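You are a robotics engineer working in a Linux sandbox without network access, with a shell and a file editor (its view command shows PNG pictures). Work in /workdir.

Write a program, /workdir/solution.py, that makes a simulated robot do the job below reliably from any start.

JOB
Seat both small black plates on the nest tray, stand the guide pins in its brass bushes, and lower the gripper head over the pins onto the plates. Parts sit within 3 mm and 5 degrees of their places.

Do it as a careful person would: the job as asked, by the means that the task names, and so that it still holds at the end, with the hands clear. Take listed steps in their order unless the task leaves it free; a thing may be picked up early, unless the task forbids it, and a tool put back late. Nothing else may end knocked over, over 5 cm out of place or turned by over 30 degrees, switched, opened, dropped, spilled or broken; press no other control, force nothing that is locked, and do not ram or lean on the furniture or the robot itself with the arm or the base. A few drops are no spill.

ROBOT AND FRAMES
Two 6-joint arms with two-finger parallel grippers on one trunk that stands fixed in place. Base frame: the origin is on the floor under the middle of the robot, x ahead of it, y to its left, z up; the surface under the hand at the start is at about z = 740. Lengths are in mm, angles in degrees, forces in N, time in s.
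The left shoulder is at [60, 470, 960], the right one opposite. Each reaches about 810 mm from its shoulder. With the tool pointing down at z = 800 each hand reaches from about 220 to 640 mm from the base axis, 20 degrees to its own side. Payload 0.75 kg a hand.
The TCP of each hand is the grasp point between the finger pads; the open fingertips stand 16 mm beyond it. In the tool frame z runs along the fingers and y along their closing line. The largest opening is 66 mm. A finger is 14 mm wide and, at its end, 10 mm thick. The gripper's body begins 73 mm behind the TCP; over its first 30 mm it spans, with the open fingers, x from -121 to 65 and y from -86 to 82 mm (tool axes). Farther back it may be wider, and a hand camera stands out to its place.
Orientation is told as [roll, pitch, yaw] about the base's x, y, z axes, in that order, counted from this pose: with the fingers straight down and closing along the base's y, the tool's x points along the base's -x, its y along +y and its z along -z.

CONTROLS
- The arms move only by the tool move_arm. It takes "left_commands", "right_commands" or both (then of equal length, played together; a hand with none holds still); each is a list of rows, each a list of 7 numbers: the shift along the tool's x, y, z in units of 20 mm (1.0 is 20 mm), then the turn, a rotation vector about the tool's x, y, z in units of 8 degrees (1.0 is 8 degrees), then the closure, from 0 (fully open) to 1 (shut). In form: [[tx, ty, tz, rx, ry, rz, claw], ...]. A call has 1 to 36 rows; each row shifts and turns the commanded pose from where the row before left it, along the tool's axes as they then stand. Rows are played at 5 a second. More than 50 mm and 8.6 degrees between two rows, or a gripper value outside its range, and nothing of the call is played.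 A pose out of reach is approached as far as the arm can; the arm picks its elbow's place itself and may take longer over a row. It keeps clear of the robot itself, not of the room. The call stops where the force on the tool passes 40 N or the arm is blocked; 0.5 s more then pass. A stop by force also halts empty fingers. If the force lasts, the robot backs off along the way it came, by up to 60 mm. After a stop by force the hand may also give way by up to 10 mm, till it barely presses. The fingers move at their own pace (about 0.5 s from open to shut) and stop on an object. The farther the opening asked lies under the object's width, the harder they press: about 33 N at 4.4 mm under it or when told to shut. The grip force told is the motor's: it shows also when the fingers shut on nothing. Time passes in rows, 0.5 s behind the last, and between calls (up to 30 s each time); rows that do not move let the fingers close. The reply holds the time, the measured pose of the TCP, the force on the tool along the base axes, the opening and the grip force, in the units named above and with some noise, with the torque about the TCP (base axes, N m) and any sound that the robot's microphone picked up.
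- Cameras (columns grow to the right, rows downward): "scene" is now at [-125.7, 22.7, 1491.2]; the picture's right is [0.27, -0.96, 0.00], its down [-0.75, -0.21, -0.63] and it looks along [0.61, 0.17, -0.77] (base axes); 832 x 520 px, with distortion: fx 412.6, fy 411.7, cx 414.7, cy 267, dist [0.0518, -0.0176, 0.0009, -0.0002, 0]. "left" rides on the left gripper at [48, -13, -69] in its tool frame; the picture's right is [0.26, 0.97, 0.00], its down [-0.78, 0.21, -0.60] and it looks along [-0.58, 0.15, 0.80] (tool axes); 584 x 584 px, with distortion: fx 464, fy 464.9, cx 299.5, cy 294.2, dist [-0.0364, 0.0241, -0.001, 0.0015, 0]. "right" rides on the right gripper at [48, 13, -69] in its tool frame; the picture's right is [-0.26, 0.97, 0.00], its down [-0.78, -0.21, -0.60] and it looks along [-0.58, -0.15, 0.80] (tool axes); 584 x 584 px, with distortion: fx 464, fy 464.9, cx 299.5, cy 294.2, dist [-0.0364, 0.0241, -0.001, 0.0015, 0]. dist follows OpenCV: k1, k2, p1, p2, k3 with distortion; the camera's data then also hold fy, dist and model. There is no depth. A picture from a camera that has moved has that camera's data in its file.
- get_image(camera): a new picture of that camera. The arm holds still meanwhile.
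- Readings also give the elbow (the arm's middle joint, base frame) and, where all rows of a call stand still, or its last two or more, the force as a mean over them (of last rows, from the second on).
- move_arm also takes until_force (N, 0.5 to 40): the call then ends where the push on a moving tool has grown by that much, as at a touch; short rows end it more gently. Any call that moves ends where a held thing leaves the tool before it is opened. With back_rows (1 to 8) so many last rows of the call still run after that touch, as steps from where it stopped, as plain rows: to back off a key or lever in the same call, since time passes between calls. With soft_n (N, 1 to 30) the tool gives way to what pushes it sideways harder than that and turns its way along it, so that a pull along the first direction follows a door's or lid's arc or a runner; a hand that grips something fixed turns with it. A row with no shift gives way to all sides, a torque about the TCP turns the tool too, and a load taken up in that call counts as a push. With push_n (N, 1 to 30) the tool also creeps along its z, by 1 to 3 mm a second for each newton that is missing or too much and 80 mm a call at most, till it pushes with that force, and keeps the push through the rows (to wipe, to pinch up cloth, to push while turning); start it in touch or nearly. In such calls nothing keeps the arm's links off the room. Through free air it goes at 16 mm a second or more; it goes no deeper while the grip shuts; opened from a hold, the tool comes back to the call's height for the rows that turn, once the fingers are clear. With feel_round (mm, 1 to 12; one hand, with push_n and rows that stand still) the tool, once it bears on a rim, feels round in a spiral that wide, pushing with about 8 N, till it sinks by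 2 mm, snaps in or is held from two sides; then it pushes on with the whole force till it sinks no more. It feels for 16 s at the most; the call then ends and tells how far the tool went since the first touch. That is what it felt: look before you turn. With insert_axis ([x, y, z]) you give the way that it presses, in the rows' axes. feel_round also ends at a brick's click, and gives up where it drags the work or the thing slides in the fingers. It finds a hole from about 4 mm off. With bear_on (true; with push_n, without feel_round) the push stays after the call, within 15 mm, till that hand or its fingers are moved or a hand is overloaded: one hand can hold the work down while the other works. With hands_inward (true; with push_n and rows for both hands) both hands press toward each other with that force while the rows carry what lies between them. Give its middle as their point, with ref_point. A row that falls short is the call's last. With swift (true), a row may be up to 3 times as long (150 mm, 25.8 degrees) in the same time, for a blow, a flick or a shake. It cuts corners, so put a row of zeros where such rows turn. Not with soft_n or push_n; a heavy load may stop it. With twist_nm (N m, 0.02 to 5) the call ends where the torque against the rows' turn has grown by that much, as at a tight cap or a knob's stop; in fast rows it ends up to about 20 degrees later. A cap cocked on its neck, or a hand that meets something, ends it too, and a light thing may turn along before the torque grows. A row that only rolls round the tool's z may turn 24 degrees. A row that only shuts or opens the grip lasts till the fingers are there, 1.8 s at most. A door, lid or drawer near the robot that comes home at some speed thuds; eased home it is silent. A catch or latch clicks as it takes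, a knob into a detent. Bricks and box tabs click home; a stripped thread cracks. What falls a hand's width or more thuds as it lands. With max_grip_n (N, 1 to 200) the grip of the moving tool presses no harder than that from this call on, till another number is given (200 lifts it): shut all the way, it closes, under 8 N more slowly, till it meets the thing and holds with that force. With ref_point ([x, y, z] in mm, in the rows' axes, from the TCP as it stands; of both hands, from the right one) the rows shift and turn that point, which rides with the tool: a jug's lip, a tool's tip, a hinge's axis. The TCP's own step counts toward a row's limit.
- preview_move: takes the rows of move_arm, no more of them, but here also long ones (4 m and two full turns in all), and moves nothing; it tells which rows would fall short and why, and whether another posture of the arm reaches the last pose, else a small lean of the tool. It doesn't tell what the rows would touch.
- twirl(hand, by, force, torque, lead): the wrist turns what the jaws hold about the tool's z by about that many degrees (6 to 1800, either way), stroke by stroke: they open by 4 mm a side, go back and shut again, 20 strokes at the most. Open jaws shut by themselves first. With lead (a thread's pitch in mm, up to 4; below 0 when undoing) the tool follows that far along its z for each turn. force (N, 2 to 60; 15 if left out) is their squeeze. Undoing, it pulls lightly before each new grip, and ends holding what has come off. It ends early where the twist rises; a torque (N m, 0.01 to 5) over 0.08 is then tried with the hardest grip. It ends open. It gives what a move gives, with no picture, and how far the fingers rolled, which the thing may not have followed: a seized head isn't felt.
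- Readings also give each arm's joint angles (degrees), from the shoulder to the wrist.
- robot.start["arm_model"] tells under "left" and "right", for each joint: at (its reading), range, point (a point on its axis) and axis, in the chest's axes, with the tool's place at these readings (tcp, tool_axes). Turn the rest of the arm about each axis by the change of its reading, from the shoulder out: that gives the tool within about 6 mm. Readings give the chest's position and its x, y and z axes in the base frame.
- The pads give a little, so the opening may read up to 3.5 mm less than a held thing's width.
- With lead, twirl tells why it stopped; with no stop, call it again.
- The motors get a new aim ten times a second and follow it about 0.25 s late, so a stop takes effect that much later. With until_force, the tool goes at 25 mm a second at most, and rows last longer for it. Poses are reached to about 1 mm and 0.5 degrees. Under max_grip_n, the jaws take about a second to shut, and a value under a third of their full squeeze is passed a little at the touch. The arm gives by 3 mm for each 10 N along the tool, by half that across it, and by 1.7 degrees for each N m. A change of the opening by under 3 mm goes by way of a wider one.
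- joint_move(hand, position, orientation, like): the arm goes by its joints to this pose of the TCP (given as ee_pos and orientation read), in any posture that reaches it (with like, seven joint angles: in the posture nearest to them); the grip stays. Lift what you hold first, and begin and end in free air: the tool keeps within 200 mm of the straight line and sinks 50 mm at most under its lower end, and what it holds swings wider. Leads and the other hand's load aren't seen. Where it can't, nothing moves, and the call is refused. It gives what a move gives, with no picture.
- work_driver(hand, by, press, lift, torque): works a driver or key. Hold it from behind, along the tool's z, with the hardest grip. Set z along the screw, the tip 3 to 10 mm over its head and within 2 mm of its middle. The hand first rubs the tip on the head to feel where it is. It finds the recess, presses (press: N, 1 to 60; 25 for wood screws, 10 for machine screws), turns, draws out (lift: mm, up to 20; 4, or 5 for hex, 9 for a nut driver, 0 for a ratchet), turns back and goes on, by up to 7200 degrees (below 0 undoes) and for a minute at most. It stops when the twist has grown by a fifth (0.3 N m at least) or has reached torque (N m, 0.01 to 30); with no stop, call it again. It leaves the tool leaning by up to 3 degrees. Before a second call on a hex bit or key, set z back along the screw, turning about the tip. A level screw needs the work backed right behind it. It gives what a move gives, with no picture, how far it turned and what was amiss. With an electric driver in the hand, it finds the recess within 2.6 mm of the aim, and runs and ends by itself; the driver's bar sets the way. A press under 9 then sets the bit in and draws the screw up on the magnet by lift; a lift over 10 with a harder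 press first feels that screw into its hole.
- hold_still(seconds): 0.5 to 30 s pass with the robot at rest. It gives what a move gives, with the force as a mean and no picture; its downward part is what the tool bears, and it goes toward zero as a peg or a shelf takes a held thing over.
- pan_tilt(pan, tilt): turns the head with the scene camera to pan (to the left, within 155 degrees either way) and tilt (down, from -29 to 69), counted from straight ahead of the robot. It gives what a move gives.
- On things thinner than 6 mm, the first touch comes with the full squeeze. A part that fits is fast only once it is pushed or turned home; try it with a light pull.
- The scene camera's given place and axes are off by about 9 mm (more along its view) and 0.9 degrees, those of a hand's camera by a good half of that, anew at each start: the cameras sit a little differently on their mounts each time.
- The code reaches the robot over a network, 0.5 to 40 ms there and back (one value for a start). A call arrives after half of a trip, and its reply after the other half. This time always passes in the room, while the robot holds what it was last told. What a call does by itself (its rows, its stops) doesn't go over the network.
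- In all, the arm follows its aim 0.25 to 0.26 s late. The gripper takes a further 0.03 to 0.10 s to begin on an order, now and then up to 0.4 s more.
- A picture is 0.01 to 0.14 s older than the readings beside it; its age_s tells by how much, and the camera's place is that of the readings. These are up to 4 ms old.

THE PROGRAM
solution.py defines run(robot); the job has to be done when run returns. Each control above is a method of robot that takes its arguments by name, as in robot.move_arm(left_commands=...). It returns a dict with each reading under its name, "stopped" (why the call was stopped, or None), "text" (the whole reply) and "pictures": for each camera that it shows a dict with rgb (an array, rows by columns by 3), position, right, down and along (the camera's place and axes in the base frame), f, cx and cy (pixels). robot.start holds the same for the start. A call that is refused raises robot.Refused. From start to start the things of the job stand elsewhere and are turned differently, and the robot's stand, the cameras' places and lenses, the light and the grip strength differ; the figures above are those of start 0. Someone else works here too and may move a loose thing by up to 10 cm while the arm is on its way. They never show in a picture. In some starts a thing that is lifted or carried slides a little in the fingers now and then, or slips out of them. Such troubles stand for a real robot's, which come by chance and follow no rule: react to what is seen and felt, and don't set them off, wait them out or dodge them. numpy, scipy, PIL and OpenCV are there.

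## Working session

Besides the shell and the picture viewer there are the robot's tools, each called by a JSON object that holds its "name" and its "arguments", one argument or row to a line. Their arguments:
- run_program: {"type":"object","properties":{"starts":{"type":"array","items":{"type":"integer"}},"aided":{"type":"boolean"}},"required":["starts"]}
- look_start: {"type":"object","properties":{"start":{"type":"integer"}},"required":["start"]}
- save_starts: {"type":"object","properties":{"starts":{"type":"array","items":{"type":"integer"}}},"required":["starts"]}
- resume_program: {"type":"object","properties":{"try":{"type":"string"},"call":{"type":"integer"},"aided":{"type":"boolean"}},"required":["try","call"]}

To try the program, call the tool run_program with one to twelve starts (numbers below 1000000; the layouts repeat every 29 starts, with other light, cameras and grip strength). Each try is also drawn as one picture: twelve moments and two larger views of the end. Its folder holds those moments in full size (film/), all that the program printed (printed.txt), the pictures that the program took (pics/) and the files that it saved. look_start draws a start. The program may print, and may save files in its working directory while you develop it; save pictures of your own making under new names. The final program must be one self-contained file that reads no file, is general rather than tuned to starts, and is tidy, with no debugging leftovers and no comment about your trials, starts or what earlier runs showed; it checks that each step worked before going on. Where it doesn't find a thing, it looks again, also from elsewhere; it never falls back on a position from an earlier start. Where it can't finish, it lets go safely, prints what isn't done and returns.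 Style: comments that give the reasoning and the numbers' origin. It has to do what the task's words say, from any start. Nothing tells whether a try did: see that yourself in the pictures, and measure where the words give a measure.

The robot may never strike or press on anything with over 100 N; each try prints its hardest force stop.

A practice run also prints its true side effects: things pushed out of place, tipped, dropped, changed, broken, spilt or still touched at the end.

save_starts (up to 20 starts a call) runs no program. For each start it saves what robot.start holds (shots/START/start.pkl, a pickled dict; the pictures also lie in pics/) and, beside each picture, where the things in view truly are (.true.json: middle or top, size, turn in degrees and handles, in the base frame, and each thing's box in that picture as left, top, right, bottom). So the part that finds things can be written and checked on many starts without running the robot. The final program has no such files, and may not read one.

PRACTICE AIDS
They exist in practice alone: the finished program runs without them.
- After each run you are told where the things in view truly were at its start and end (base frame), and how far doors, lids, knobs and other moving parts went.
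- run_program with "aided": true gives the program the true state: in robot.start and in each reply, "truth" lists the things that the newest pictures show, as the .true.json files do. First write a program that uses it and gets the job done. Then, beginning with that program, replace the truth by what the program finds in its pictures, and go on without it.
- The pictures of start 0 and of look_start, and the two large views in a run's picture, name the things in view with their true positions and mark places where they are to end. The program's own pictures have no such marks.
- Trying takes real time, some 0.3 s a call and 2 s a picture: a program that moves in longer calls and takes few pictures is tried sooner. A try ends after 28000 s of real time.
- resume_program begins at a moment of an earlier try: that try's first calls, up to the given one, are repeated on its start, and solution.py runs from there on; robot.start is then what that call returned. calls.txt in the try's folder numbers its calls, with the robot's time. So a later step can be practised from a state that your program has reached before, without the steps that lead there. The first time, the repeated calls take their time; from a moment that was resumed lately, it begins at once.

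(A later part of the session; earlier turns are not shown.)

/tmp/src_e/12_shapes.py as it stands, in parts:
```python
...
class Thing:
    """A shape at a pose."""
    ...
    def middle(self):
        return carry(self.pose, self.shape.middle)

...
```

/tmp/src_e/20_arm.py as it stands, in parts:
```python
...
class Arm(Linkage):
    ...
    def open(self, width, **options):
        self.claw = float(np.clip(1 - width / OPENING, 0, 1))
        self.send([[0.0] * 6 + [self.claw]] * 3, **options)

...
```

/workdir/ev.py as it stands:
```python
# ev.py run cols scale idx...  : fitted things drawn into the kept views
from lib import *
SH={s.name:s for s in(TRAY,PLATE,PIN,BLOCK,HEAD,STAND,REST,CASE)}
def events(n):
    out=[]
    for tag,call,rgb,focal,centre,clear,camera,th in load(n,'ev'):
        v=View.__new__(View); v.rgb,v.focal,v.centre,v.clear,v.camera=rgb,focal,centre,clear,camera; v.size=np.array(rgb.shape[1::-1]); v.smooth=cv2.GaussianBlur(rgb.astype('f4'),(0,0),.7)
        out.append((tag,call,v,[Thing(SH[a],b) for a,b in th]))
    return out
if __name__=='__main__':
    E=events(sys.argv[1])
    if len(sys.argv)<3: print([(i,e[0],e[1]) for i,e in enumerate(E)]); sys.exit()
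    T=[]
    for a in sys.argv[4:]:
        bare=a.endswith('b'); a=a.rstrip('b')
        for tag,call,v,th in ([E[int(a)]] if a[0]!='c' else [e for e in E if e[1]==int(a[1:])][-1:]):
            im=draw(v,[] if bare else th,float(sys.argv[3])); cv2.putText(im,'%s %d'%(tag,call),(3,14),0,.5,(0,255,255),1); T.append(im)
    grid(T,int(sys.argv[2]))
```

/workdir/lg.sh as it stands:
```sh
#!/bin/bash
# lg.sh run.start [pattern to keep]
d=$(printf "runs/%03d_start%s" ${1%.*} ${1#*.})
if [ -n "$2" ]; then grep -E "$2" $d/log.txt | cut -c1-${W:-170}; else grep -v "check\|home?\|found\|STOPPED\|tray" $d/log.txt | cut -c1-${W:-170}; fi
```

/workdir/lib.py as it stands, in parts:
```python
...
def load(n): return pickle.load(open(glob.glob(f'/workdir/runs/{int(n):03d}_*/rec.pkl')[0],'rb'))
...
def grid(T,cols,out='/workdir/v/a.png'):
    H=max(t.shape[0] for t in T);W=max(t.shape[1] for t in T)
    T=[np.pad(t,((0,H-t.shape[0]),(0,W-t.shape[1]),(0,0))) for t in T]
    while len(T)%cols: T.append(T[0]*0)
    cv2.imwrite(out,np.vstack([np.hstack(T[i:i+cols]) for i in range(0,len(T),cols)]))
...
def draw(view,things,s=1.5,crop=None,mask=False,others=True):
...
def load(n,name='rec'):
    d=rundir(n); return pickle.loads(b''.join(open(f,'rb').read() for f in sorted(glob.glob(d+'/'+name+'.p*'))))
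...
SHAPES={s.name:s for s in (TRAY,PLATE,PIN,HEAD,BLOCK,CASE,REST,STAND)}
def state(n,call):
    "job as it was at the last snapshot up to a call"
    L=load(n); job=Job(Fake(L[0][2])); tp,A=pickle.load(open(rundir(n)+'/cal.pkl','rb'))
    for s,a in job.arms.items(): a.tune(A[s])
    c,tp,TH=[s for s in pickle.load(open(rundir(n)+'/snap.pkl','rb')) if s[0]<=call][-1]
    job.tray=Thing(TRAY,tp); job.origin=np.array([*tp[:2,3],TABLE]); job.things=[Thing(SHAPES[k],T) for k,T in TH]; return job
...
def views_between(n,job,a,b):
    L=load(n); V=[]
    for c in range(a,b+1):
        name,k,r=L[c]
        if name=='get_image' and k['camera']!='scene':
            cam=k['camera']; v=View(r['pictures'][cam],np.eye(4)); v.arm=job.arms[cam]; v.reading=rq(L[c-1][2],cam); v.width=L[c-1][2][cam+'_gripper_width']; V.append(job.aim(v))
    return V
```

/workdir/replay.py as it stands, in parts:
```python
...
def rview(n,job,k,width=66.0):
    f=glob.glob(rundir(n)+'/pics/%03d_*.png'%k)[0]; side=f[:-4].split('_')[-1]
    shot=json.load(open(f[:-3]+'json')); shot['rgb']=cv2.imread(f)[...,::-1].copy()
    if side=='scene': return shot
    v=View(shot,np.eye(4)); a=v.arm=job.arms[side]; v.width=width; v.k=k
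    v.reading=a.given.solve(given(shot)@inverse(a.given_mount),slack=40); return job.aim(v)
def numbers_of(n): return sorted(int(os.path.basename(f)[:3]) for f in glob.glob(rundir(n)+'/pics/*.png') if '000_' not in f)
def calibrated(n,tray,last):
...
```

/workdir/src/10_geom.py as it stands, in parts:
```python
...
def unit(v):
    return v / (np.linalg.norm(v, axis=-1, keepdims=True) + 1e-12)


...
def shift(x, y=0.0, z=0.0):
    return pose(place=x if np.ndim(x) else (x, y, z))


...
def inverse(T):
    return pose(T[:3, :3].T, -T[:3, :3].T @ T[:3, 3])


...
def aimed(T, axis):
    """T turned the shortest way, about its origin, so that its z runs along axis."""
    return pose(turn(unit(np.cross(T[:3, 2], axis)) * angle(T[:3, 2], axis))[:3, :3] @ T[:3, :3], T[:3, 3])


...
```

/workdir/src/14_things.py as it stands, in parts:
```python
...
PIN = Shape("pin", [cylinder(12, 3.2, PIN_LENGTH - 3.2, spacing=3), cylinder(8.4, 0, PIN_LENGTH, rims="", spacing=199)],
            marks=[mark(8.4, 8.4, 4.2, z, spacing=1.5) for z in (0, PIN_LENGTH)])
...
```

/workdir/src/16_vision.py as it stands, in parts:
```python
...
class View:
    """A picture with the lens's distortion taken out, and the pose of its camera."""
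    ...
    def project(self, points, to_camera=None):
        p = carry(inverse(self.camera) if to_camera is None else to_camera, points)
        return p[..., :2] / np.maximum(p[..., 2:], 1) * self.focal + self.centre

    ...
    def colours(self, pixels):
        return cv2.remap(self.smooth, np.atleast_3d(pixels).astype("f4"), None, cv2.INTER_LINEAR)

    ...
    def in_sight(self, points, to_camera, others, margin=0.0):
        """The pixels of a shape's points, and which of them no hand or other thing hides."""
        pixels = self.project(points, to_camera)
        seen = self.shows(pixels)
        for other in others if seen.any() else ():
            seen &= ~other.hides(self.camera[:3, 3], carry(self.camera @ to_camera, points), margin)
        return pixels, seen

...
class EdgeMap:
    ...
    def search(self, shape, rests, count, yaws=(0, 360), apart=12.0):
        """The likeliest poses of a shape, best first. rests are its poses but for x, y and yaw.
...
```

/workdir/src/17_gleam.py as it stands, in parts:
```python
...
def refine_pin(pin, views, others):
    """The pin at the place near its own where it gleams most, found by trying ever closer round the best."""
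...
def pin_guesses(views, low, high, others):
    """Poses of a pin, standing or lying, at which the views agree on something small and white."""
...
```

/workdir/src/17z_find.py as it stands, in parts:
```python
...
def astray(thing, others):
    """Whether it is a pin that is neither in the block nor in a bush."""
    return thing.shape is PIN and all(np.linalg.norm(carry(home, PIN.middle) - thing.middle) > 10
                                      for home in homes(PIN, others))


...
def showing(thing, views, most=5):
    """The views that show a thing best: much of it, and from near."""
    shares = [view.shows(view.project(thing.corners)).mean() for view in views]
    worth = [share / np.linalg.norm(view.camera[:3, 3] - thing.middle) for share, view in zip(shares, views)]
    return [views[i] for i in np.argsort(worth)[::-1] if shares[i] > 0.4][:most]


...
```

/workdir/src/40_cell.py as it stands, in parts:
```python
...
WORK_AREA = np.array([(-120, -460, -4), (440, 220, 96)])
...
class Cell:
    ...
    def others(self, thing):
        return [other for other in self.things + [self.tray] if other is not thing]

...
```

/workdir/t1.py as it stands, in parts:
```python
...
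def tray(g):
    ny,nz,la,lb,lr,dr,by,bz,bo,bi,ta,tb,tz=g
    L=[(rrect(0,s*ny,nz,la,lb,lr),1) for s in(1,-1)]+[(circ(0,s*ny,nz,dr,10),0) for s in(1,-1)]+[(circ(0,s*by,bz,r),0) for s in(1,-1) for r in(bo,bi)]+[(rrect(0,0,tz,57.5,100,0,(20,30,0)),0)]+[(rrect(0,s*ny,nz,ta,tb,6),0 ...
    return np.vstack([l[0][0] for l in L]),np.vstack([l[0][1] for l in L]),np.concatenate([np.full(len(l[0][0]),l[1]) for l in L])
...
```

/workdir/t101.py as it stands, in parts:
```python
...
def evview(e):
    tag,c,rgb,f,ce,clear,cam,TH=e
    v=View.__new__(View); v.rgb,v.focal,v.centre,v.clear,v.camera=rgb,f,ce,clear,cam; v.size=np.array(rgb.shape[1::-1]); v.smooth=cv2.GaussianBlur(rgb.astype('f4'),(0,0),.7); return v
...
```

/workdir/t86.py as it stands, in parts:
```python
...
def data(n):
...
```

```bash
cd /workdir && W=170 ./lg.sh 47.34 | grep -A16 "gauge 0.44" ; cat t86.py | head -30; sed -n 1,25p t90.py; cat t101.py
```

```text
[218] gauge 0.44 [ 3.6 -3.3  0.4 -1.  -1.1 -0.6] [0.5 1.3 5.7]
[228] near [ 0.3 -0.  25.6 -0.1 -0.2  0. ] [ 0.1  0.4 -2.6]
[228] down [ 0.3 -0.  25.6 -0.1 -0.2  0. ] [ 0.1  0.4 -2.6]
[229] FELT [14.9 -8.3 -0.4 -0.9 -0.6  0.2] [-0.5  0.5  1.1]
[233] near [-0.1 -0.5 27.1 -0.2  0.1 -0.1] [ 0.6 -0.2 -3.9]
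[233] down [-0.1 -0.5 27.1 -0.2  0.1 -0.1] [ 0.6 -0.2 -3.9]
[234] FELT [ 16.8 -12.1   0.1  -2.1  -1.3  -0. ] [0.2 1.8 3.3]
[236] near [-0.3  0.3 25.8  0.3  0.2  0.4] [ 0.8 -1.  -3. ]
[236] down [-0.3  0.3 25.8  0.3  0.2  0.4] [ 0.8 -1.  -3. ]
[237] FELT [ 14.6 -11.6   0.1  -1.   -0.9   0.4] [-0.6  0.3  1.2]
[240] held 0.81 0.81 52 w 11.40 [-0.2 -0.  -0.5  0.  -0.3 -0. ] [331.  141.6 864.5] ([328.0, 147.0, 864.0], 90.0, 2)
[242] gauge 0.44 [ 3.1 -4.4  0.4 -0.8 -0.8 -0.6] [ 0.4 -0.7 10. ]
[252] near [-0.2  0.1 25.8 -0.2  0.  -0.1] [ 1.7 -4.2 -2.4]
[252] down [-0.2  0.1 25.8 -0.2  0.  -0.1] [ 1.7 -4.2 -2.4]
[253] FELT [ 2.2 -0.6 16.6 -0.7  1.4  0.2] [-5.   3.7  7.2]
[257] held 0.58 0.58 38 w 11.40 [ 0.5  0.2 -0.6 -0.1  0.9  0. ] [323.7 151.1 868.9] ([320.0, 156.0, 869.0], 89.0, 2)
[259] gauge 0.23 [ 3.6 -2.2  0.2 -1.  -1.1  0. ] [-0.2  2.5  7.1]
[270] near [ 0.1 -1.1 25.7 -0.  -0.1 -0. ] [ 0.2  0.4 -0.2]
[270] down [ 0.1 -1.1 25.7 -0.  -0.1 -0. ] [ 0.2  0.4 -0.2]
[271] FELT [ 0.7 -0.2 -0.6 -0.4  0.1 -0.3] [-0.8  2.5  5.1]
[275] after 0.72 82 [ 0.6  0.3 -0.4] tilt 0.78 True ([315.0, 156.0, 801.0], 89.0, 0)
[275] PLAN head 0 7.25 ('left', 44, 49, 60)
[281] hover head 0.85 230 moved [-1.1 -0.6 -0.9] ([663.0, 203.0, 789.0], 113.0, 6)
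[283]   sink [-0.9 -1.4  0.3 -0.2  0.1 -0.2] [-7.2  4.1  1.8]
[284] down [ 0.5 -0.5  0.7 -0.  -0.6  0.1] [-5.8  4.8  2. ]
[286] hover head 0.68 88 moved [ 0.2 -0.4  0.1] ([663.0, 203.0, 789.0], 113.0, 6)
[287] shut 43.80 [ 0.3 -0.3  0.6] [-9.8  6.1  2.7]
[287] moment 1.271
from ev import *
def data(n):
    L=load(n); job=state(n,9999)
    a=pickle.load(open(rundir(n)+'/snap.pkl','rb'))[-1][0]; b=len(L)-1
    V=views_between(n,job,a,b); tr={}
    for c in range(a,b+1):
        for t in (L[c][2].get('truth',[]) if L[c][0]=='get_image' else []):
            if t['name'].startswith('guide pin') : tr[t['name'],tuple(np.round(np.array(t['centre'])/15))]=t
    t0=[t for t in L[0][2]['truth'] if t['name']=='nest tray'] or [t for l in L for t in l[2].get('truth',[]) if t['name']=='nest tray']
    off=(job.tray.middle-t0[0]['centre'])*(1,1,0)
    return job,V,[(np.array(t['centre'])+off,t['tilt']) for t in tr.values()]
NS=['39.%d'%s for s in (30,32,35,41,46,28,33)]
from t86 import *
I=[]
for n in ('39.30','39.33'):
    job,V,tr=data(n); job.things=[t for t in job.things if t.shape is not PIN]; O=job.others(None)
    c=tr[1][0]
    G=list(pin_guesses(V,c-(80,80,c[2]-740),c+(80,80,880-c[2]),O))[8:]
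    F=[refine_pin(g,showing(g,V,6),(4,4,4),O) for g in G]
    for g,t in zip(G,F): print(n,g.middle-c,round(g.score,1),t.middle-c,round(t.score,2),t.pose[:3,2])
    t=max([t for t in F if np.linalg.norm(t.middle-c)<15],key=lambda t:t.score)
    for v in showing(t,V,6):
        u,w=v.project(c).astype(int); s=1.5
        I.append(np.pad(draw(v,[t],s),((150,150),(150,150),(0,0)))[int(w*s):int(w*s)+300,int(u*s):int(u*s)+300])
grid(I,6)
from lib import *
import re,multiprocessing as mp
def evview(e):
    tag,c,rgb,f,ce,clear,cam,TH=e
    v=View.__new__(View); v.rgb,v.focal,v.centre,v.clear,v.camera=rgb,f,ce,clear,cam; v.size=np.array(rgb.shape[1::-1]); v.smooth=cv2.GaussianBlur(rgb.astype('f4'),(0,0),.7); return v
def one(d):
    n='%d.%s'%(int(d[5:8]),d.split('start')[1]); log=open(d+'/log.txt').read(); out=[]
    try: EV=load(n,'ev')
    except Exception: return out
    for e in EV:
        if e[0]=='hover' and e[7][0][0]=='plate':
            m=re.search(r'\[%d\] hover plate (\S+) .*\(\[(.*)\], \S+, (\d+)\)'%e[1],log)
            if not m or float(m.group(1))<0.55: continue
            T=e[7][0][1]; 
            if np.linalg.norm(np.array(eval(m.group(2)))-carry(T,PLATE.middle))>20: continue
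            out.append((n,int(m.group(3))>90,e))
    return out
if __name__=='__main__':
    D=[d for d in sorted(glob.glob('runs/0[234]*_start*')) if int(d[5:8])>=26 and os.path.exists(d+'/log.txt')]
    R=sum(map(one,D),[]); print(len(R),sum(r[1] for r in R)); pickle.dump(R,open('/tmp/hov.pkl','wb'))
```

```bash
cd /workdir && cat > t104.py <<'EOF'
from lib import *
import re
from t101 import evview
R=[]
for d in sorted(glob.glob('runs/0[34]*_start*')):
    if int(d[5:8])<35 or not os.path.exists(d+'/log.txt'): continue
    n='%d.%s'%(int(d[5:8]),d.split('start')[1]); log=open(d+'/log.txt').read().splitlines()
    try: EV=load(n,'ev'); L=load(n)
    except Exception: continue
    for e in EV:
        if e[0]=='held' and e[7][0][0]=='pin':
            i=[i for i,l in enumerate(log) if l.startswith('[%d] held'%e[1])]
            if not i: continue
            l=log[i[0]]; m=re.search(r'w (\S+) \[.*?\] \[(.*?)\] \(\[(.*)\], \S+, (\d+)\)',l)
            if not m: continue
            est=np.array(m[2].split(),float); tr=np.array(eval(m[3]))
            R.append(dict(n=n,e=e,w=float(m[1]),score=float(l.split()[3]),dz=est[2]-tr[2],dxy=np.linalg.norm((est-tr)[:2]),tilt=int(m[4])))
pickle.dump(R,open('/tmp/heldpins.pkl','wb')); print(len(R))
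for r in R:
    if r['dxy']>12 or abs(r['dz'])>6 or 5<r['tilt']<80 or r['score']<0.5: print(r['n'],r['e'][1],r['score'],'dz %.0f dxy %.0f'%(r['dz'],r['dxy']),r['tilt'],end=' | ')
EOF
python t104.py
```

```text
159
40.35 166 0.45 dz -1 dxy 10 77 | 40.35 171 0.41 dz 8 dxy 6 7 | 40.35 273 0.6 dz -0 dxy 1 76 | 41.28 149 0.32 dz 25 dxy 4 0 | 41.28 154 0.62 dz 25 dxy 4 1 | 42.12 152 0.38 dz -1 dxy 1 0 | 42.12 157 0.48 dz -0 dxy 4 1 | 42.9 146 0.48 dz 1 dxy 4 1 | 44.20 423 0.23 dz 0 dxy 3 0 | 44.20 428 0.32 dz -0 dxy 3 1 | 45.48 179 0.22 dz 28 dxy 4 0 | 45.48 184 0.55 dz 30 dxy 3 1 | 45.52 190 0.53 dz 45 dxy 9 1 | 45.52 196 0.49 dz 44 dxy 4 2 | 45.52 252 0.55 dz -2 dxy 9 8 | 46.19 156 0.5 dz 41 dxy 3 0 | 46.19 160 0.55 dz 42 dxy 2 0 | 46.19 201 0.68 dz 28 dxy 4 1 | 46.19 205 0.59 dz 28 dxy 5 1 | 46.19 242 0.52 dz 42 dxy 7 0 | 46.19 246 0.47 dz 41 dxy 6 2 | 46.19 287 0.43 dz 19 dxy 3 1 | 46.19 291 0.32 dz 19 dxy 4 0 | 46.19 339 0.61 dz 41 dxy 7 0 | 46.19 343 0.54 dz 42 dxy 5 2 | 46.19 384 0.45 dz 36 dxy 3 0 | 46.19 388 0.52 dz 36 dxy 3 1 | 46.23 138 0.49 dz 42 dxy 6 0 | 46.23 142 0.38 dz 42 dxy 3 0 | 46.23 178 0.51 dz 29 dxy 3 0 | 46.23 182 0.49 dz 29 dxy 6 1 | 46.23 221 0.38 dz 44 dxy 8 0 | 46.23 225 0.38 dz 44 dxy 5 0 | 46.23 261 0.44 dz 20 dxy 3 0 | 46.23 265 0.42 dz 20 dxy 5 1 | 46.23 309 0.38 dz 43 dxy 6 1 | 46.23 313 0.38 dz 43 dxy 4 1 | 46.23 353 0.47 dz 39 dxy 5 0 | 46.23 357 0.46 dz 38 dxy 6 0 | 47.43 191 0.78 dz -1 dxy 12 0 | 
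```

```bash
cd /workdir && cat > t105.py <<'EOF'
from lib import *
from t101 import evview
R=pickle.load(open('/tmp/heldpins.pkl','rb'))
want=[('40.35',171),('41.28',154),('42.12',152),('42.9',146),('44.20',423),('44.20',428),('45.48',184),('45.52',196),('45.52',252),('46.19',291),('46.23',265),('46.23',313),('47.43',191),('47.34',257),('40.35',273)]
I=[]
for r in R:
    if (r['n'],r['e'][1]) in want:
        v=evview(r['e']); im=draw(v,[Thing(PIN,r['e'][7][0][1])],s=1)[:,170:450].copy()
        cv2.putText(im,'%s dz%.0f %.2f'%(r['n'],r['dz'],r['score']),(3,14),0,0.5,(0,255,255),1); I.append(cv2.resize(im,None,fx=.72,fy=.72,interpolation=cv2.INTER_AREA))
grid(I,8)
EOF
python t105.py
```

```text
(no output)
```

View /workdir/v/a.png

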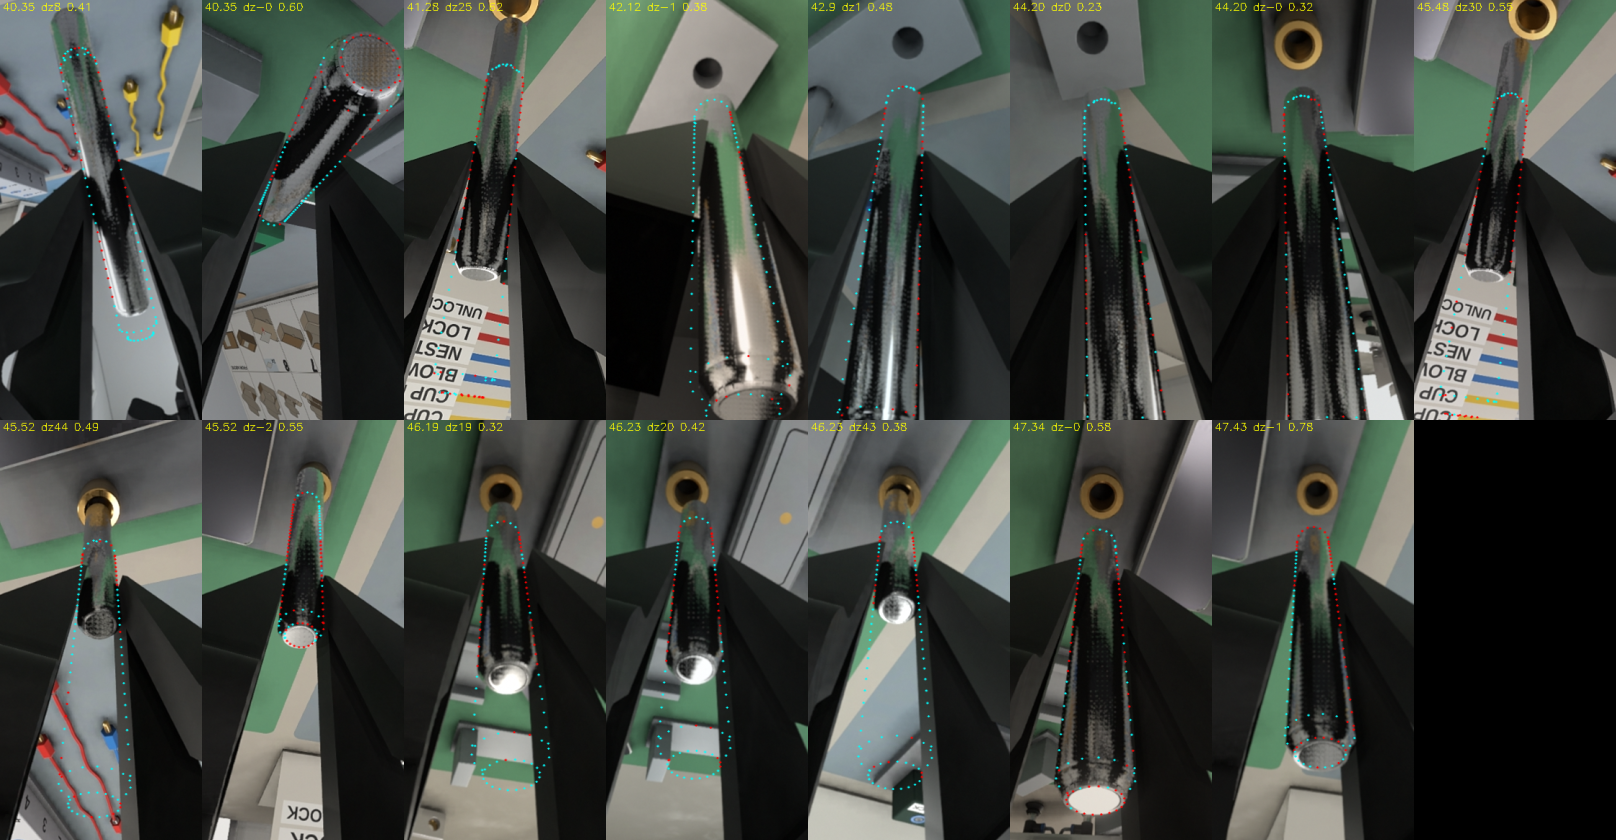

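```bash
cd /workdir && cat > t106.py <<'EOF'
from replay import *
from t86 import data
# data sets for fallen pins: (name, views, others, origin, true pins)
D=[]
def slim(v):
    return (v.rgb,v.focal,v.centre,v.clear,v.camera)
for n in ['39.%d'%s for s in (30,32,35,41,46,28,33)]:
    job,V,tr=data(n); O=[t for t in job.others(None) if t.shape is not PIN]
    D.append((n,[slim(v) for v in V],[(t.shape.name,t.pose) for t in O],job.origin,tr)); print(n,len(V),[(c.round(),t) for c,t in tr])
n='50.1019'; job,V=calibrated(n,(315,140),0); off=job.tray.middle*(1,1,0)-(315,140,0)
TH=pickle.load(open('/tmp/th1019.pkl','rb'))+[('tray',job.tray.pose)]
for last in (241,283,322):
    D.append((n,[slim(rview(n,job,k)) for k in numbers_of(n) if 235<=k<=last],TH,job.origin,[(off+(255,208,759),74)]))
pickle.dump(D,open('/tmp/fallen.pkl','wb'))
EOF
python t106.py; grep -l "found pin" runs/04*/log.txt | while read f; do grep -H "found pin" $f | awk '$4>0' | grep -v ", 0)$\|, 1)$" | cut -c6-120; done | head -30
```

```text
39.30 17 [(array([ 286., -147.,  746.]), 90), (array([438., 230., 746.]), 90)]
39.32 17 [(array([372.,  80., 787.]), 0), (array([378., 220., 818.]), 0)]
39.35 17 [(array([398., 107., 818.]), 0), (array([385., -24., 787.]), 0)]
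39.41 17 [(array([356.,  66., 787.]), 0), (array([428.,  50., 787.]), 0)]
39.46 17 [(array([322.,  77., 760.]), 90), (array([400.,  62., 746.]), 90)]
39.28 17 [(array([366., -77., 787.]), 0), (array([434., 126., 753.]), 99)]
39.33 17 [(array([348.,  -0., 754.]), 101), (array([358.,  29., 746.]), 90)]
040_start30/log.txt:[72]   found pin block 0.86 [309.7 -25.3 751.8] [  -0.2    0.1 -161.3] None
040_start30/log.txt:[172]   found pin 0.91 [309.9  99.4 777.3] [-78.8 -43.4  -1.8] ([307.0, 105.0, 777.0], 28.0, 90
040_start32/log.txt:[73]   found pin block 0.85 [361.   28.1 751.8] [  -0.3   -0.1 -169.1] None
040_start32/log.txt:[105]   found pin 0.94 [458.  179.7 746. ] [-76.3 -47.7   3.2] ([458.0, 183.0, 746.0], 36.0, 90
040_start32/log.txt:[162]   found pin 0.91 [443.1 -35.6 746. ] [-38.6 -81.3  -0.6] ([447.0, -33.0, 746.0], 63.0, 90
040_start35/log.txt:[72]   found pin block 0.85 [348.5 -80.1 751.5] [-0.2  0.1  5.4] None
040_start35/log.txt:[143]   found pin 0.76 [ 339.7 -124.9  764.5] [-70.6 -29.5   2.9] ([342.0, -128.0, 764.0], 61.0
040_start35/log.txt:[230]   found pin 0.90 [395.2 -16.1 757.4] [-68.4 -31.8  -0. ] ([397.0, -19.0, 757.0], -147.0, 
040_start35/log.txt:[259]   found pin 0.91 [395.4 -20.7 756. ] [-72.2 -28.5   1.7] ([397.0, -23.0, 757.0], -150.0, 
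041_start28/log.txt:[72]   found pin block 0.91 [ 343.1 -129.1  751.8] [ 0.   0.1 36.7] None
041_start39/log.txt:[72]   found pin block 0.81 [344.6 -63.7 751.9] [ -0.1   0.2 -17.5] None
041_start57/log.txt:[72]   found pin block 0.81 [ 343.1 -128.3  751.6] [-0.   0.  36.8] None
042_start12/log.txt:[72]   found pin block 0.85 [343.7  19.5 751.8] [  0.4   0.4 159. ] None
042_start39/log.txt:[74]   found pin block 0.80 [344.8 -64.1 751.7] [ -0.2   0.2 -17.6] None
042_start57/log.txt:[73]   found pin block 0.83 [ 342.8 -128.2  751.6] [ 0.   0.  36.7] None
042_start9/log.txt:[72]   found pin block 0.76 [373.5 -14.8 752. ] [  -0.3    0.  -166.1] None
043_start13/log.txt:[74]   found pin block 0.85 [300.2 -36.3 751.6] [  -0.1   -0.4 -170.9] None
043_start16/log.txt:[72]   found pin block 0.78 [345.5 -65.7 751.8] [  0.1   0.3 166.6] None
043_start20/log.txt:[72]   found pin block 0.81 [323.7 -76.4 751.5] [  0.2   0.5 156.1] None
043_start8/log.txt:[72]   found pin block 0.88 [334.1  28.3 751.1] [  0.5   0.6 155. ] None
044_start16/log.txt:[73]   found pin block 0.80 [345.7 -66.1 751.7] [ -0.2   0.1 -13.5] None
044_start20/log.txt:[72]   found pin block 0.81 [323.7 -76.4 751.5] [ -0.3   0.1 -23.8] None
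044_start8/log.txt:[72]   found pin block 0.89 [334.   27.9 751.1] [  0.5   0.5 155. ] None
045_start37/log.txt:[72]   found pin block 0.91 [333.9  28.  751.2] [ -0.4   0.4 -25. ] None
045_start43/log.txt:[70]   found pin block 0.85 [318.4  81.4 751.2] [0.1 0.2 9.8] None
045_start47/log.txt:[73]   found pin block 0.84 [317.5 -31.8 752. ] [-0.2  0.1 30.7] None
045_start48/log.txt:[75]   found pin block 0.84 [350.7 -96.2 751.6] [-0.1  0.2  7.7] None
045_start51/log.txt:[74]   found pin block 0.91 [429.4 -26.1 751.8] [-0.2  0.1 -9.2] None
045_start52/log.txt:[70]   found pin block 0.92 [345.6  71.1 751.2] [ 0.1  0.  -7.3] None
045_start53/log.txt:[73]   found pin block 0.79 [313.4 -15.  752. ] [  0.1   0.4 156.5] None
```

```bash
cd /workdir && cat > t107.py <<'EOF'
from replay import *
D=pickle.load(open('/tmp/fallen.pkl','rb'))[:10]
def slim(v): return (v.rgb,v.focal,v.centre,v.clear,v.camera)
def truepins(L,a,b,job):
    t0=[t for l in L for t in l[2].get('truth',[]) if t['name']=='nest tray']; off=(job.tray.middle-t0[0]['centre'])*(1,1,0); tr={}
    for c in range(a,b+1):
        for t in (L[c][2].get('truth',[]) if L[c][0]=='get_image' else []):
            if t['name'].startswith('guide pin'): tr[t['name']]=t
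    return [(np.array(t['centre'])+off,t['tilt']) for t in tr.values()]
for n,b in (('40.30',172),('40.32',105),('40.32',162),('40.35',143),('40.35',230),('40.35',259)):
    L=load(n); job=state(n,b); V=views_between(n,job,b-11,b)[-3:]; tr=truepins(L,b-8,b,job)
    D.append((n,[slim(v) for v in V],[(t.shape.name,t.pose) for t in job.others(None) if not(t.shape is PIN and astray(t,job.others(t)))],job.origin,[t for t in tr if t[1]>45])); print(n,len(V),D[-1][4])
pickle.dump(D,open('/tmp/fallen.pkl','wb'))
EOF
python t107.py; cat > fallen.py <<'EOF'
from lib import *
def fat(s):
    v=View.__new__(View); v.rgb,v.focal,v.centre,v.clear,v.camera=s; v.size=np.array(v.rgb.shape[1::-1]); v.smooth=cv2.GaussianBlur(v.rgb.astype('f4'),(0,0),.7); return v
DATA=pickle.load(open('/tmp/fallen.pkl','rb'))
def get(i):
    n,V,O,origin,tr=DATA[i]; return n,[fat(v) for v in V],[Thing(SHAPES[k],T) for k,T in O],origin,tr
def patch(v,c,r=62,size=130):
    u,w=v.project(c); h=r*v.focal[0]/np.linalg.norm(v.camera[:3,3]-c); s=size/2/h
    return cv2.warpAffine(v.rgb[...,::-1].copy(),np.array([[s,0,size/2-s*u],[0,s,size/2-s*w]]),(size,size),flags=cv2.INTER_CUBIC)
EOF
cat > t108.py <<'EOF'
from fallen import *
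I=[]
for i in range(len(DATA)):
    if i in (7,8): continue
    n,V,O,origin,tr=get(i)
    for c,tilt in tr:
        if tilt>45:
            vs=showing(Thing(PIN,shift(c-PIN.middle)),V); I+=[patch(v,c,size=150) for v in vs]+[np.zeros((150,150,3),'u1')]*(5-len(vs))
grid(I,10)
EOF
python t108.py
```

```text
40.30 3 []
40.32 3 [(array([458.62, 179.47, 746.  ]), 90)]
40.32 3 [(array([365.62, 270.47, 801.  ]), 180)]
40.35 3 []
40.35 3 [(array([395.17, -18.16, 757.  ]), 75)]
40.35 3 [(array([395.17, -22.16, 757.  ]), 76)]
```

View /workdir/v/a.png

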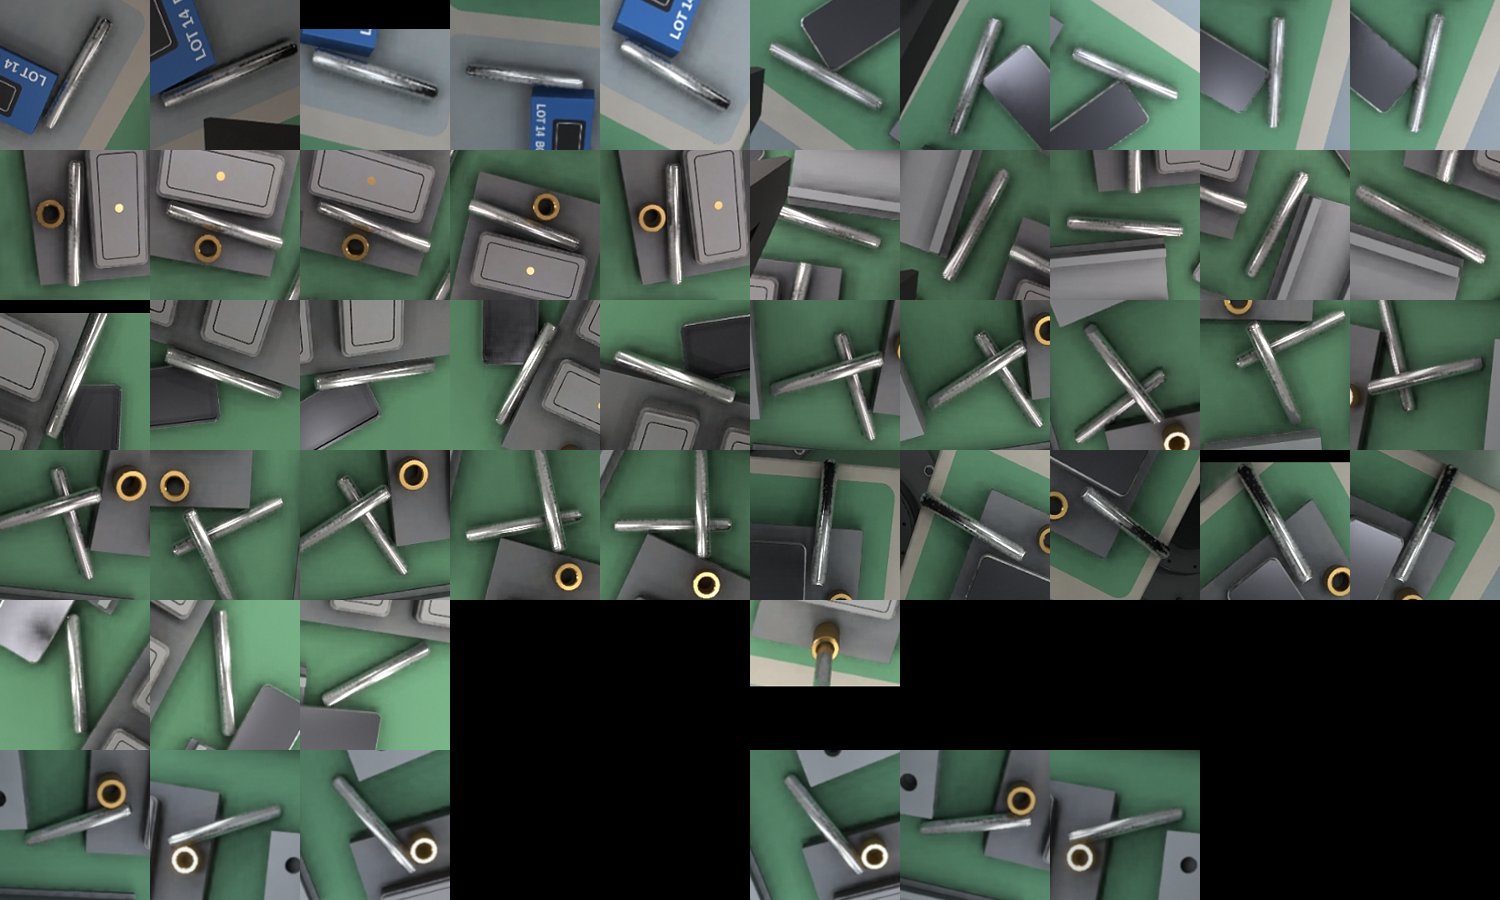

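```bash
cd /workdir && cat > t109.py <<'EOF'
from fallen import *
import multiprocessing as mp
def one(i):
    n,V,O,origin,tr=get(i); out=[]
    G=list(pin_guesses(V,*(origin+WORK_AREA),O))[8:]
    if n=='50.1019': G.append(Thing(PIN,aimed(shift(tr[0][0]),np.array([1,0,0.]))@shift(-PIN.middle)))
    for g in G:
        near=showing(g,V)
        if near:
            f=refine_pin(g,near,O)
            if f.score>0.3: out.append((i,f.pose,f.score,[V.index(v) for v in near]))
    return out
if __name__=='__main__':
    with mp.Pool(2) as p: R=sum(p.map(one,range(len(DATA)),1),[])
    pickle.dump(R,open('/tmp/cands.pkl','wb')); print(len(R))
EOF
time python t109.py; cat > t110.py <<'EOF'
from fallen import *
R=pickle.load(open('/tmp/cands.pkl','rb')); last=None
for i,T,score,vi in R:
    if i!=last: n,V,O,origin,tr=get(i); last=i
    f=Thing(PIN,T); d=min([np.linalg.norm(c-f.middle) for c,t in tr],default=99); F=[]
    for v in [V[k] for k in vi]:
        sp=f.middle+np.outer(np.arange(-40,40.1,1.5),T[:3,2]); seen=v.in_sight(sp,inverse(v.camera),O)[1]
        if seen.sum()<15: continue
        ac=unit(np.cross(T[:3,2],sp-v.camera[:3,3])); g=np.array([v.colours(v.project(sp+r*ac)[None]).mean(-1)[0] for r in (-3,-1.5,0,1.5,3)])[:,seen]
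        d2=np.abs(np.diff(g,2,axis=1)).max(0); m=g.mean(0)
        F.append((np.median(d2),np.median(g.max(0)),(np.percentile(m,85)-np.percentile(m,15))/m.mean()))
    if score>0.42 or d<15: print(i,n,'TRUE ' if d<15 else 'ghost',f.middle.round(),'%.2f'%score,np.median(F,0))
EOF
python t110.py | sort -k3,3 -s | cut -c1-90
```

```text
116
0 39.30 TRUE  [439. 231. 746.] 0.94 [  7.11 214.36   0.2 ]
0 39.30 TRUE  [ 288. -146.  746.] 0.71 [ 10.35 180.87   0.35]
4 39.46 TRUE  [400.  63. 746.] 0.97 [  9.59 181.59   0.55]
4 39.46 TRUE  [325.  77. 760.] 0.98 [ 10.51 203.12   0.34]
5 39.28 TRUE  [434. 126. 746.] 0.84 [ 11.1  216.82   0.46]
6 39.33 TRUE  [359.  29. 746.] 0.86 [ 12.57 187.45   0.53]
6 39.33 TRUE  [350.  -0. 746.] 0.91 [ 11.1  139.59   0.36]
7 50.1019 TRUE  [254. 210. 758.] 0.55 [ 10.71 158.71   1.33]
7 50.1019 TRUE  [257. 209. 758.] 0.56 [ 12.91 194.98   1.22]
8 50.1019 TRUE  [256. 211. 758.] 0.48 [ 13.05 183.62   1.13]
9 50.1019 TRUE  [257. 210. 758.] 0.47 [ 11.75 157.64   1.14]
11 40.32 TRUE  [458. 180. 746.] 0.94 [  8.58 231.22   0.29]
14 40.35 TRUE  [395. -16. 757.] 0.90 [  6.39 195.72   0.29]
15 40.35 TRUE  [395. -21. 756.] 0.91 [  7.07 176.18   0.37]
0 39.30 ghost [220. 212. 746.] 0.61 [  1.25 139.24   0.05]
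0 39.30 ghost [220. 124. 746.] 0.43 [  1.21 129.56   0.12]
0 39.30 ghost [222.  71. 746.] 0.58 [  1.38 125.42   0.12]
0 39.30 ghost [222.  97. 746.] 0.51 [  1.48 133.68   0.05]
0 39.30 ghost [222.  43. 746.] 0.64 [  1.37 130.15   0.11]
1 39.32 ghost [271.   5. 746.] 0.50 [  1.56 163.48   0.06]
1 39.32 ghost [271. 109. 746.] 0.51 [  1.44 161.5    0.07]
1 39.32 ghost [559. 407. 746.] 0.50 [  2.2  144.55   0.16]
1 39.32 ghost [271.  41. 746.] 0.54 [  1.52 163.78   0.07]
1 39.32 ghost [270. 261. 746.] 0.48 [  1.28 171.3    0.05]
2 39.35 ghost [269. -91. 746.] 0.51 [  1.31 144.77   0.08]
2 39.35 ghost [267. -66. 746.] 0.48 [  1.42 148.41   0.16]
2 39.35 ghost [268. 167. 746.] 0.54 [  1.46 158.6    0.08]
2 39.35 ghost [268. -43. 746.] 0.58 [  1.29 148.63   0.12]
2 39.35 ghost [266. 124. 746.] 0.46 [  1.26 145.69   0.09]
2 39.35 ghost [268. -22. 746.] 0.55 [  1.35 147.67   0.13]
3 39.41 ghost [ 337. -164.  762.] 0.43 [ 18.75 123.59   0.42]
3 39.41 ghost [ 469. -151.  762.] 0.44 [ 45.89 140.8    0.45]
3 39.41 ghost [269.  16. 746.] 0.42 [ 1.07 93.98  0.06]
3 39.41 ghost [269.  43. 746.] 0.43 [ 1.14 98.88  0.17]
3 39.41 ghost [519. 143. 762.] 0.44 [  1.61 123.61   0.16]
4 39.46 ghost [ 417. -197.  762.] 0.49 [ 55.5  136.28   0.42]
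4 39.46 ghost [305.  78. 760.] 0.78 [ 12.05 197.49   0.37]
4 39.46 ghost [474.  50. 762.] 0.47 [  2.66 146.78   0.26]
5 39.28 ghost [272. -53. 746.] 0.49 [  1.21 136.95   0.06]
5 39.28 ghost [429.  75. 757.] 0.47 [ 5.36 88.05  0.87]
5 39.28 ghost [273. -20. 746.] 0.46 [  1.57 135.51   0.15]
6 39.33 ghost [336.  24. 766.] 0.53 [ 12.62 184.66   0.86]
6 39.33 ghost [484.  -9. 762.] 0.56 [  2.67 135.45   0.03]
6 39.33 ghost [483.  45. 762.] 0.55 [  3.24 143.24   0.07]
7 50.1019 ghost [218.  75. 746.] 0.57 [  1.28 120.41   0.1 ]
7 50.1019 ghost [218. 143. 746.] 0.57 [  1.18 120.59   0.07]
7 50.1019 ghost [217. 219. 746.] 0.58 [  2.09 113.75   0.57]
7 50.1019 ghost [218. 106. 746.] 0.57 [  1.15 119.91   0.04]
7 50.1019 ghost [218.  52. 746.] 0.61 [  1.24 121.27   0.07]
7 50.1019 ghost [217. 180. 746.] 0.52 [  1.88 117.25   0.5 ]
8 50.1019 ghost [218. 136. 746.] 0.52 [  1.13 121.23   0.07]
8 50.1019 ghost [218. 180. 746.] 0.47 [  1.59 120.04   0.48]
8 50.1019 ghost [220.  24. 746.] 0.45 [  1.51 120.88   0.14]
8 50.1019 ghost [220.  74. 746.] 0.44 [  1.51 120.52   0.15]
8 50.1019 ghost [482. -10. 762.] 0.43 [  1.52 123.09   0.13]
9 50.1019 ghost [ 423. -196.  762.] 0.45 [ 57.17 151.75   0.52]
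9 50.1019 ghost [217. 147. 746.] 0.57 [  1.19 120.47   0.05]
9 50.1019 ghost [483.  -8. 762.] 0.45 [  2.72 128.15   0.18]
9 50.1019 ghost [218. 107. 746.] 0.43 [  1.1  119.52   0.04]
9 50.1019 ghost [484.  44. 762.] 0.60 [  2.6  129.6    0.07]
9 50.1019 ghost [221. -21. 746.] 0.50 [  1.33 122.17   0.08]
9 50.1019 ghost [222. -39. 746.] 0.63 [  1.14 121.93   0.07]
10 40.30 ghost [310.  99. 777.] 0.91 [ 11.58 218.58   0.29]
10 40.30 ghost [ 419. -200.  762.] 0.68 [ 42.65 180.05   0.31]
10 40.30 ghost [220. -52. 746.] 0.55 [  1.18 129.69   0.05]
10 40.30 ghost [289. 137. 777.] 0.55 [ 19.23 186.16   0.69]
10 40.30 ghost [220. -22. 746.] 0.46 [  1.96 138.99   0.13]
11 40.32 ghost [524.  53. 762.] 0.87 [  2.97 151.27   0.06]
11 40.32 ghost [ 562. -137.  767.] 0.67 [ 28.41 178.49   0.39]
11 40.32 ghost [271.  36. 746.] 0.74 [  1.31 183.3    0.07]
11 40.32 ghost [468.  81. 762.] 0.67 [  2.39 162.     0.18]
11 40.32 ghost [524.  26. 762.] 0.69 [  2.49 147.65   0.08]
12 40.32 ghost [443. -36. 746.] 0.91 [  6.61 218.24   0.28]
12 40.32 ghost [ 558. -141.  768.] 0.52 [ 34.61 171.73   0.47]
12 40.32 ghost [522.  24. 762.] 0.63 [  2.5  156.13   0.17]
12 40.32 ghost [466.  81. 762.] 0.46 [  2.97 171.56   0.28]
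12 40.32 ghost [269.   5. 746.] 0.53 [  1.48 148.06   0.06]
12 40.32 ghost [461. -45. 746.] 0.62 [  4.82 186.74   0.35]
12 40.32 ghost [424. -26. 746.] 0.65 [  8.66 215.66   0.58]
13 40.35 ghost [ 468. -256.  762.] 0.44 [ 60.2  176.56   0.55]
13 40.35 ghost [ 340. -128.  765.] 0.66 [  8.34 146.94   0.2 ]
13 40.35 ghost [517. 119. 788.] 0.50 [  3.49 185.67   0.3 ]
13 40.35 ghost [ 318. -291.  762.] 0.43 [ 63.96 162.05   0.37]
13 40.35 ghost [526.  -4. 762.] 0.44 [  2.08 157.42   0.07]
13 40.35 ghost [266. -61. 746.] 0.67 [  1.19 155.27   0.08]
14 40.35 ghost [267.  -3. 746.] 0.78 [  1.26 155.27   0.03]
14 40.35 ghost [267. -93. 746.] 0.72 [  2.35 151.55   0.03]
14 40.35 ghost [267. -70. 746.] 0.76 [  1.22 155.05   0.11]
14 40.35 ghost [267. -44. 746.] 0.76 [  1.34 155.15   0.07]
14 40.35 ghost [538. 198. 837.] 0.45 [  5.62 125.54   0.57]
15 40.35 ghost [386.   3. 763.] 0.59 [  7.79 180.85   0.7 ]
15 40.35 ghost [267. -95. 746.] 0.67 [  1.88 141.87   0.04]
15 40.35 ghost [267. -45. 746.] 0.70 [  1.23 146.19   0.07]
15 40.35 ghost [267. -67. 746.] 0.73 [  1.1  146.     0.12]
15 40.35 ghost [267.  19. 746.] 0.68 [  1.44 146.47   0.06]
real	1m9.439s
user	2m2.839s
sys	0m1.404s
```

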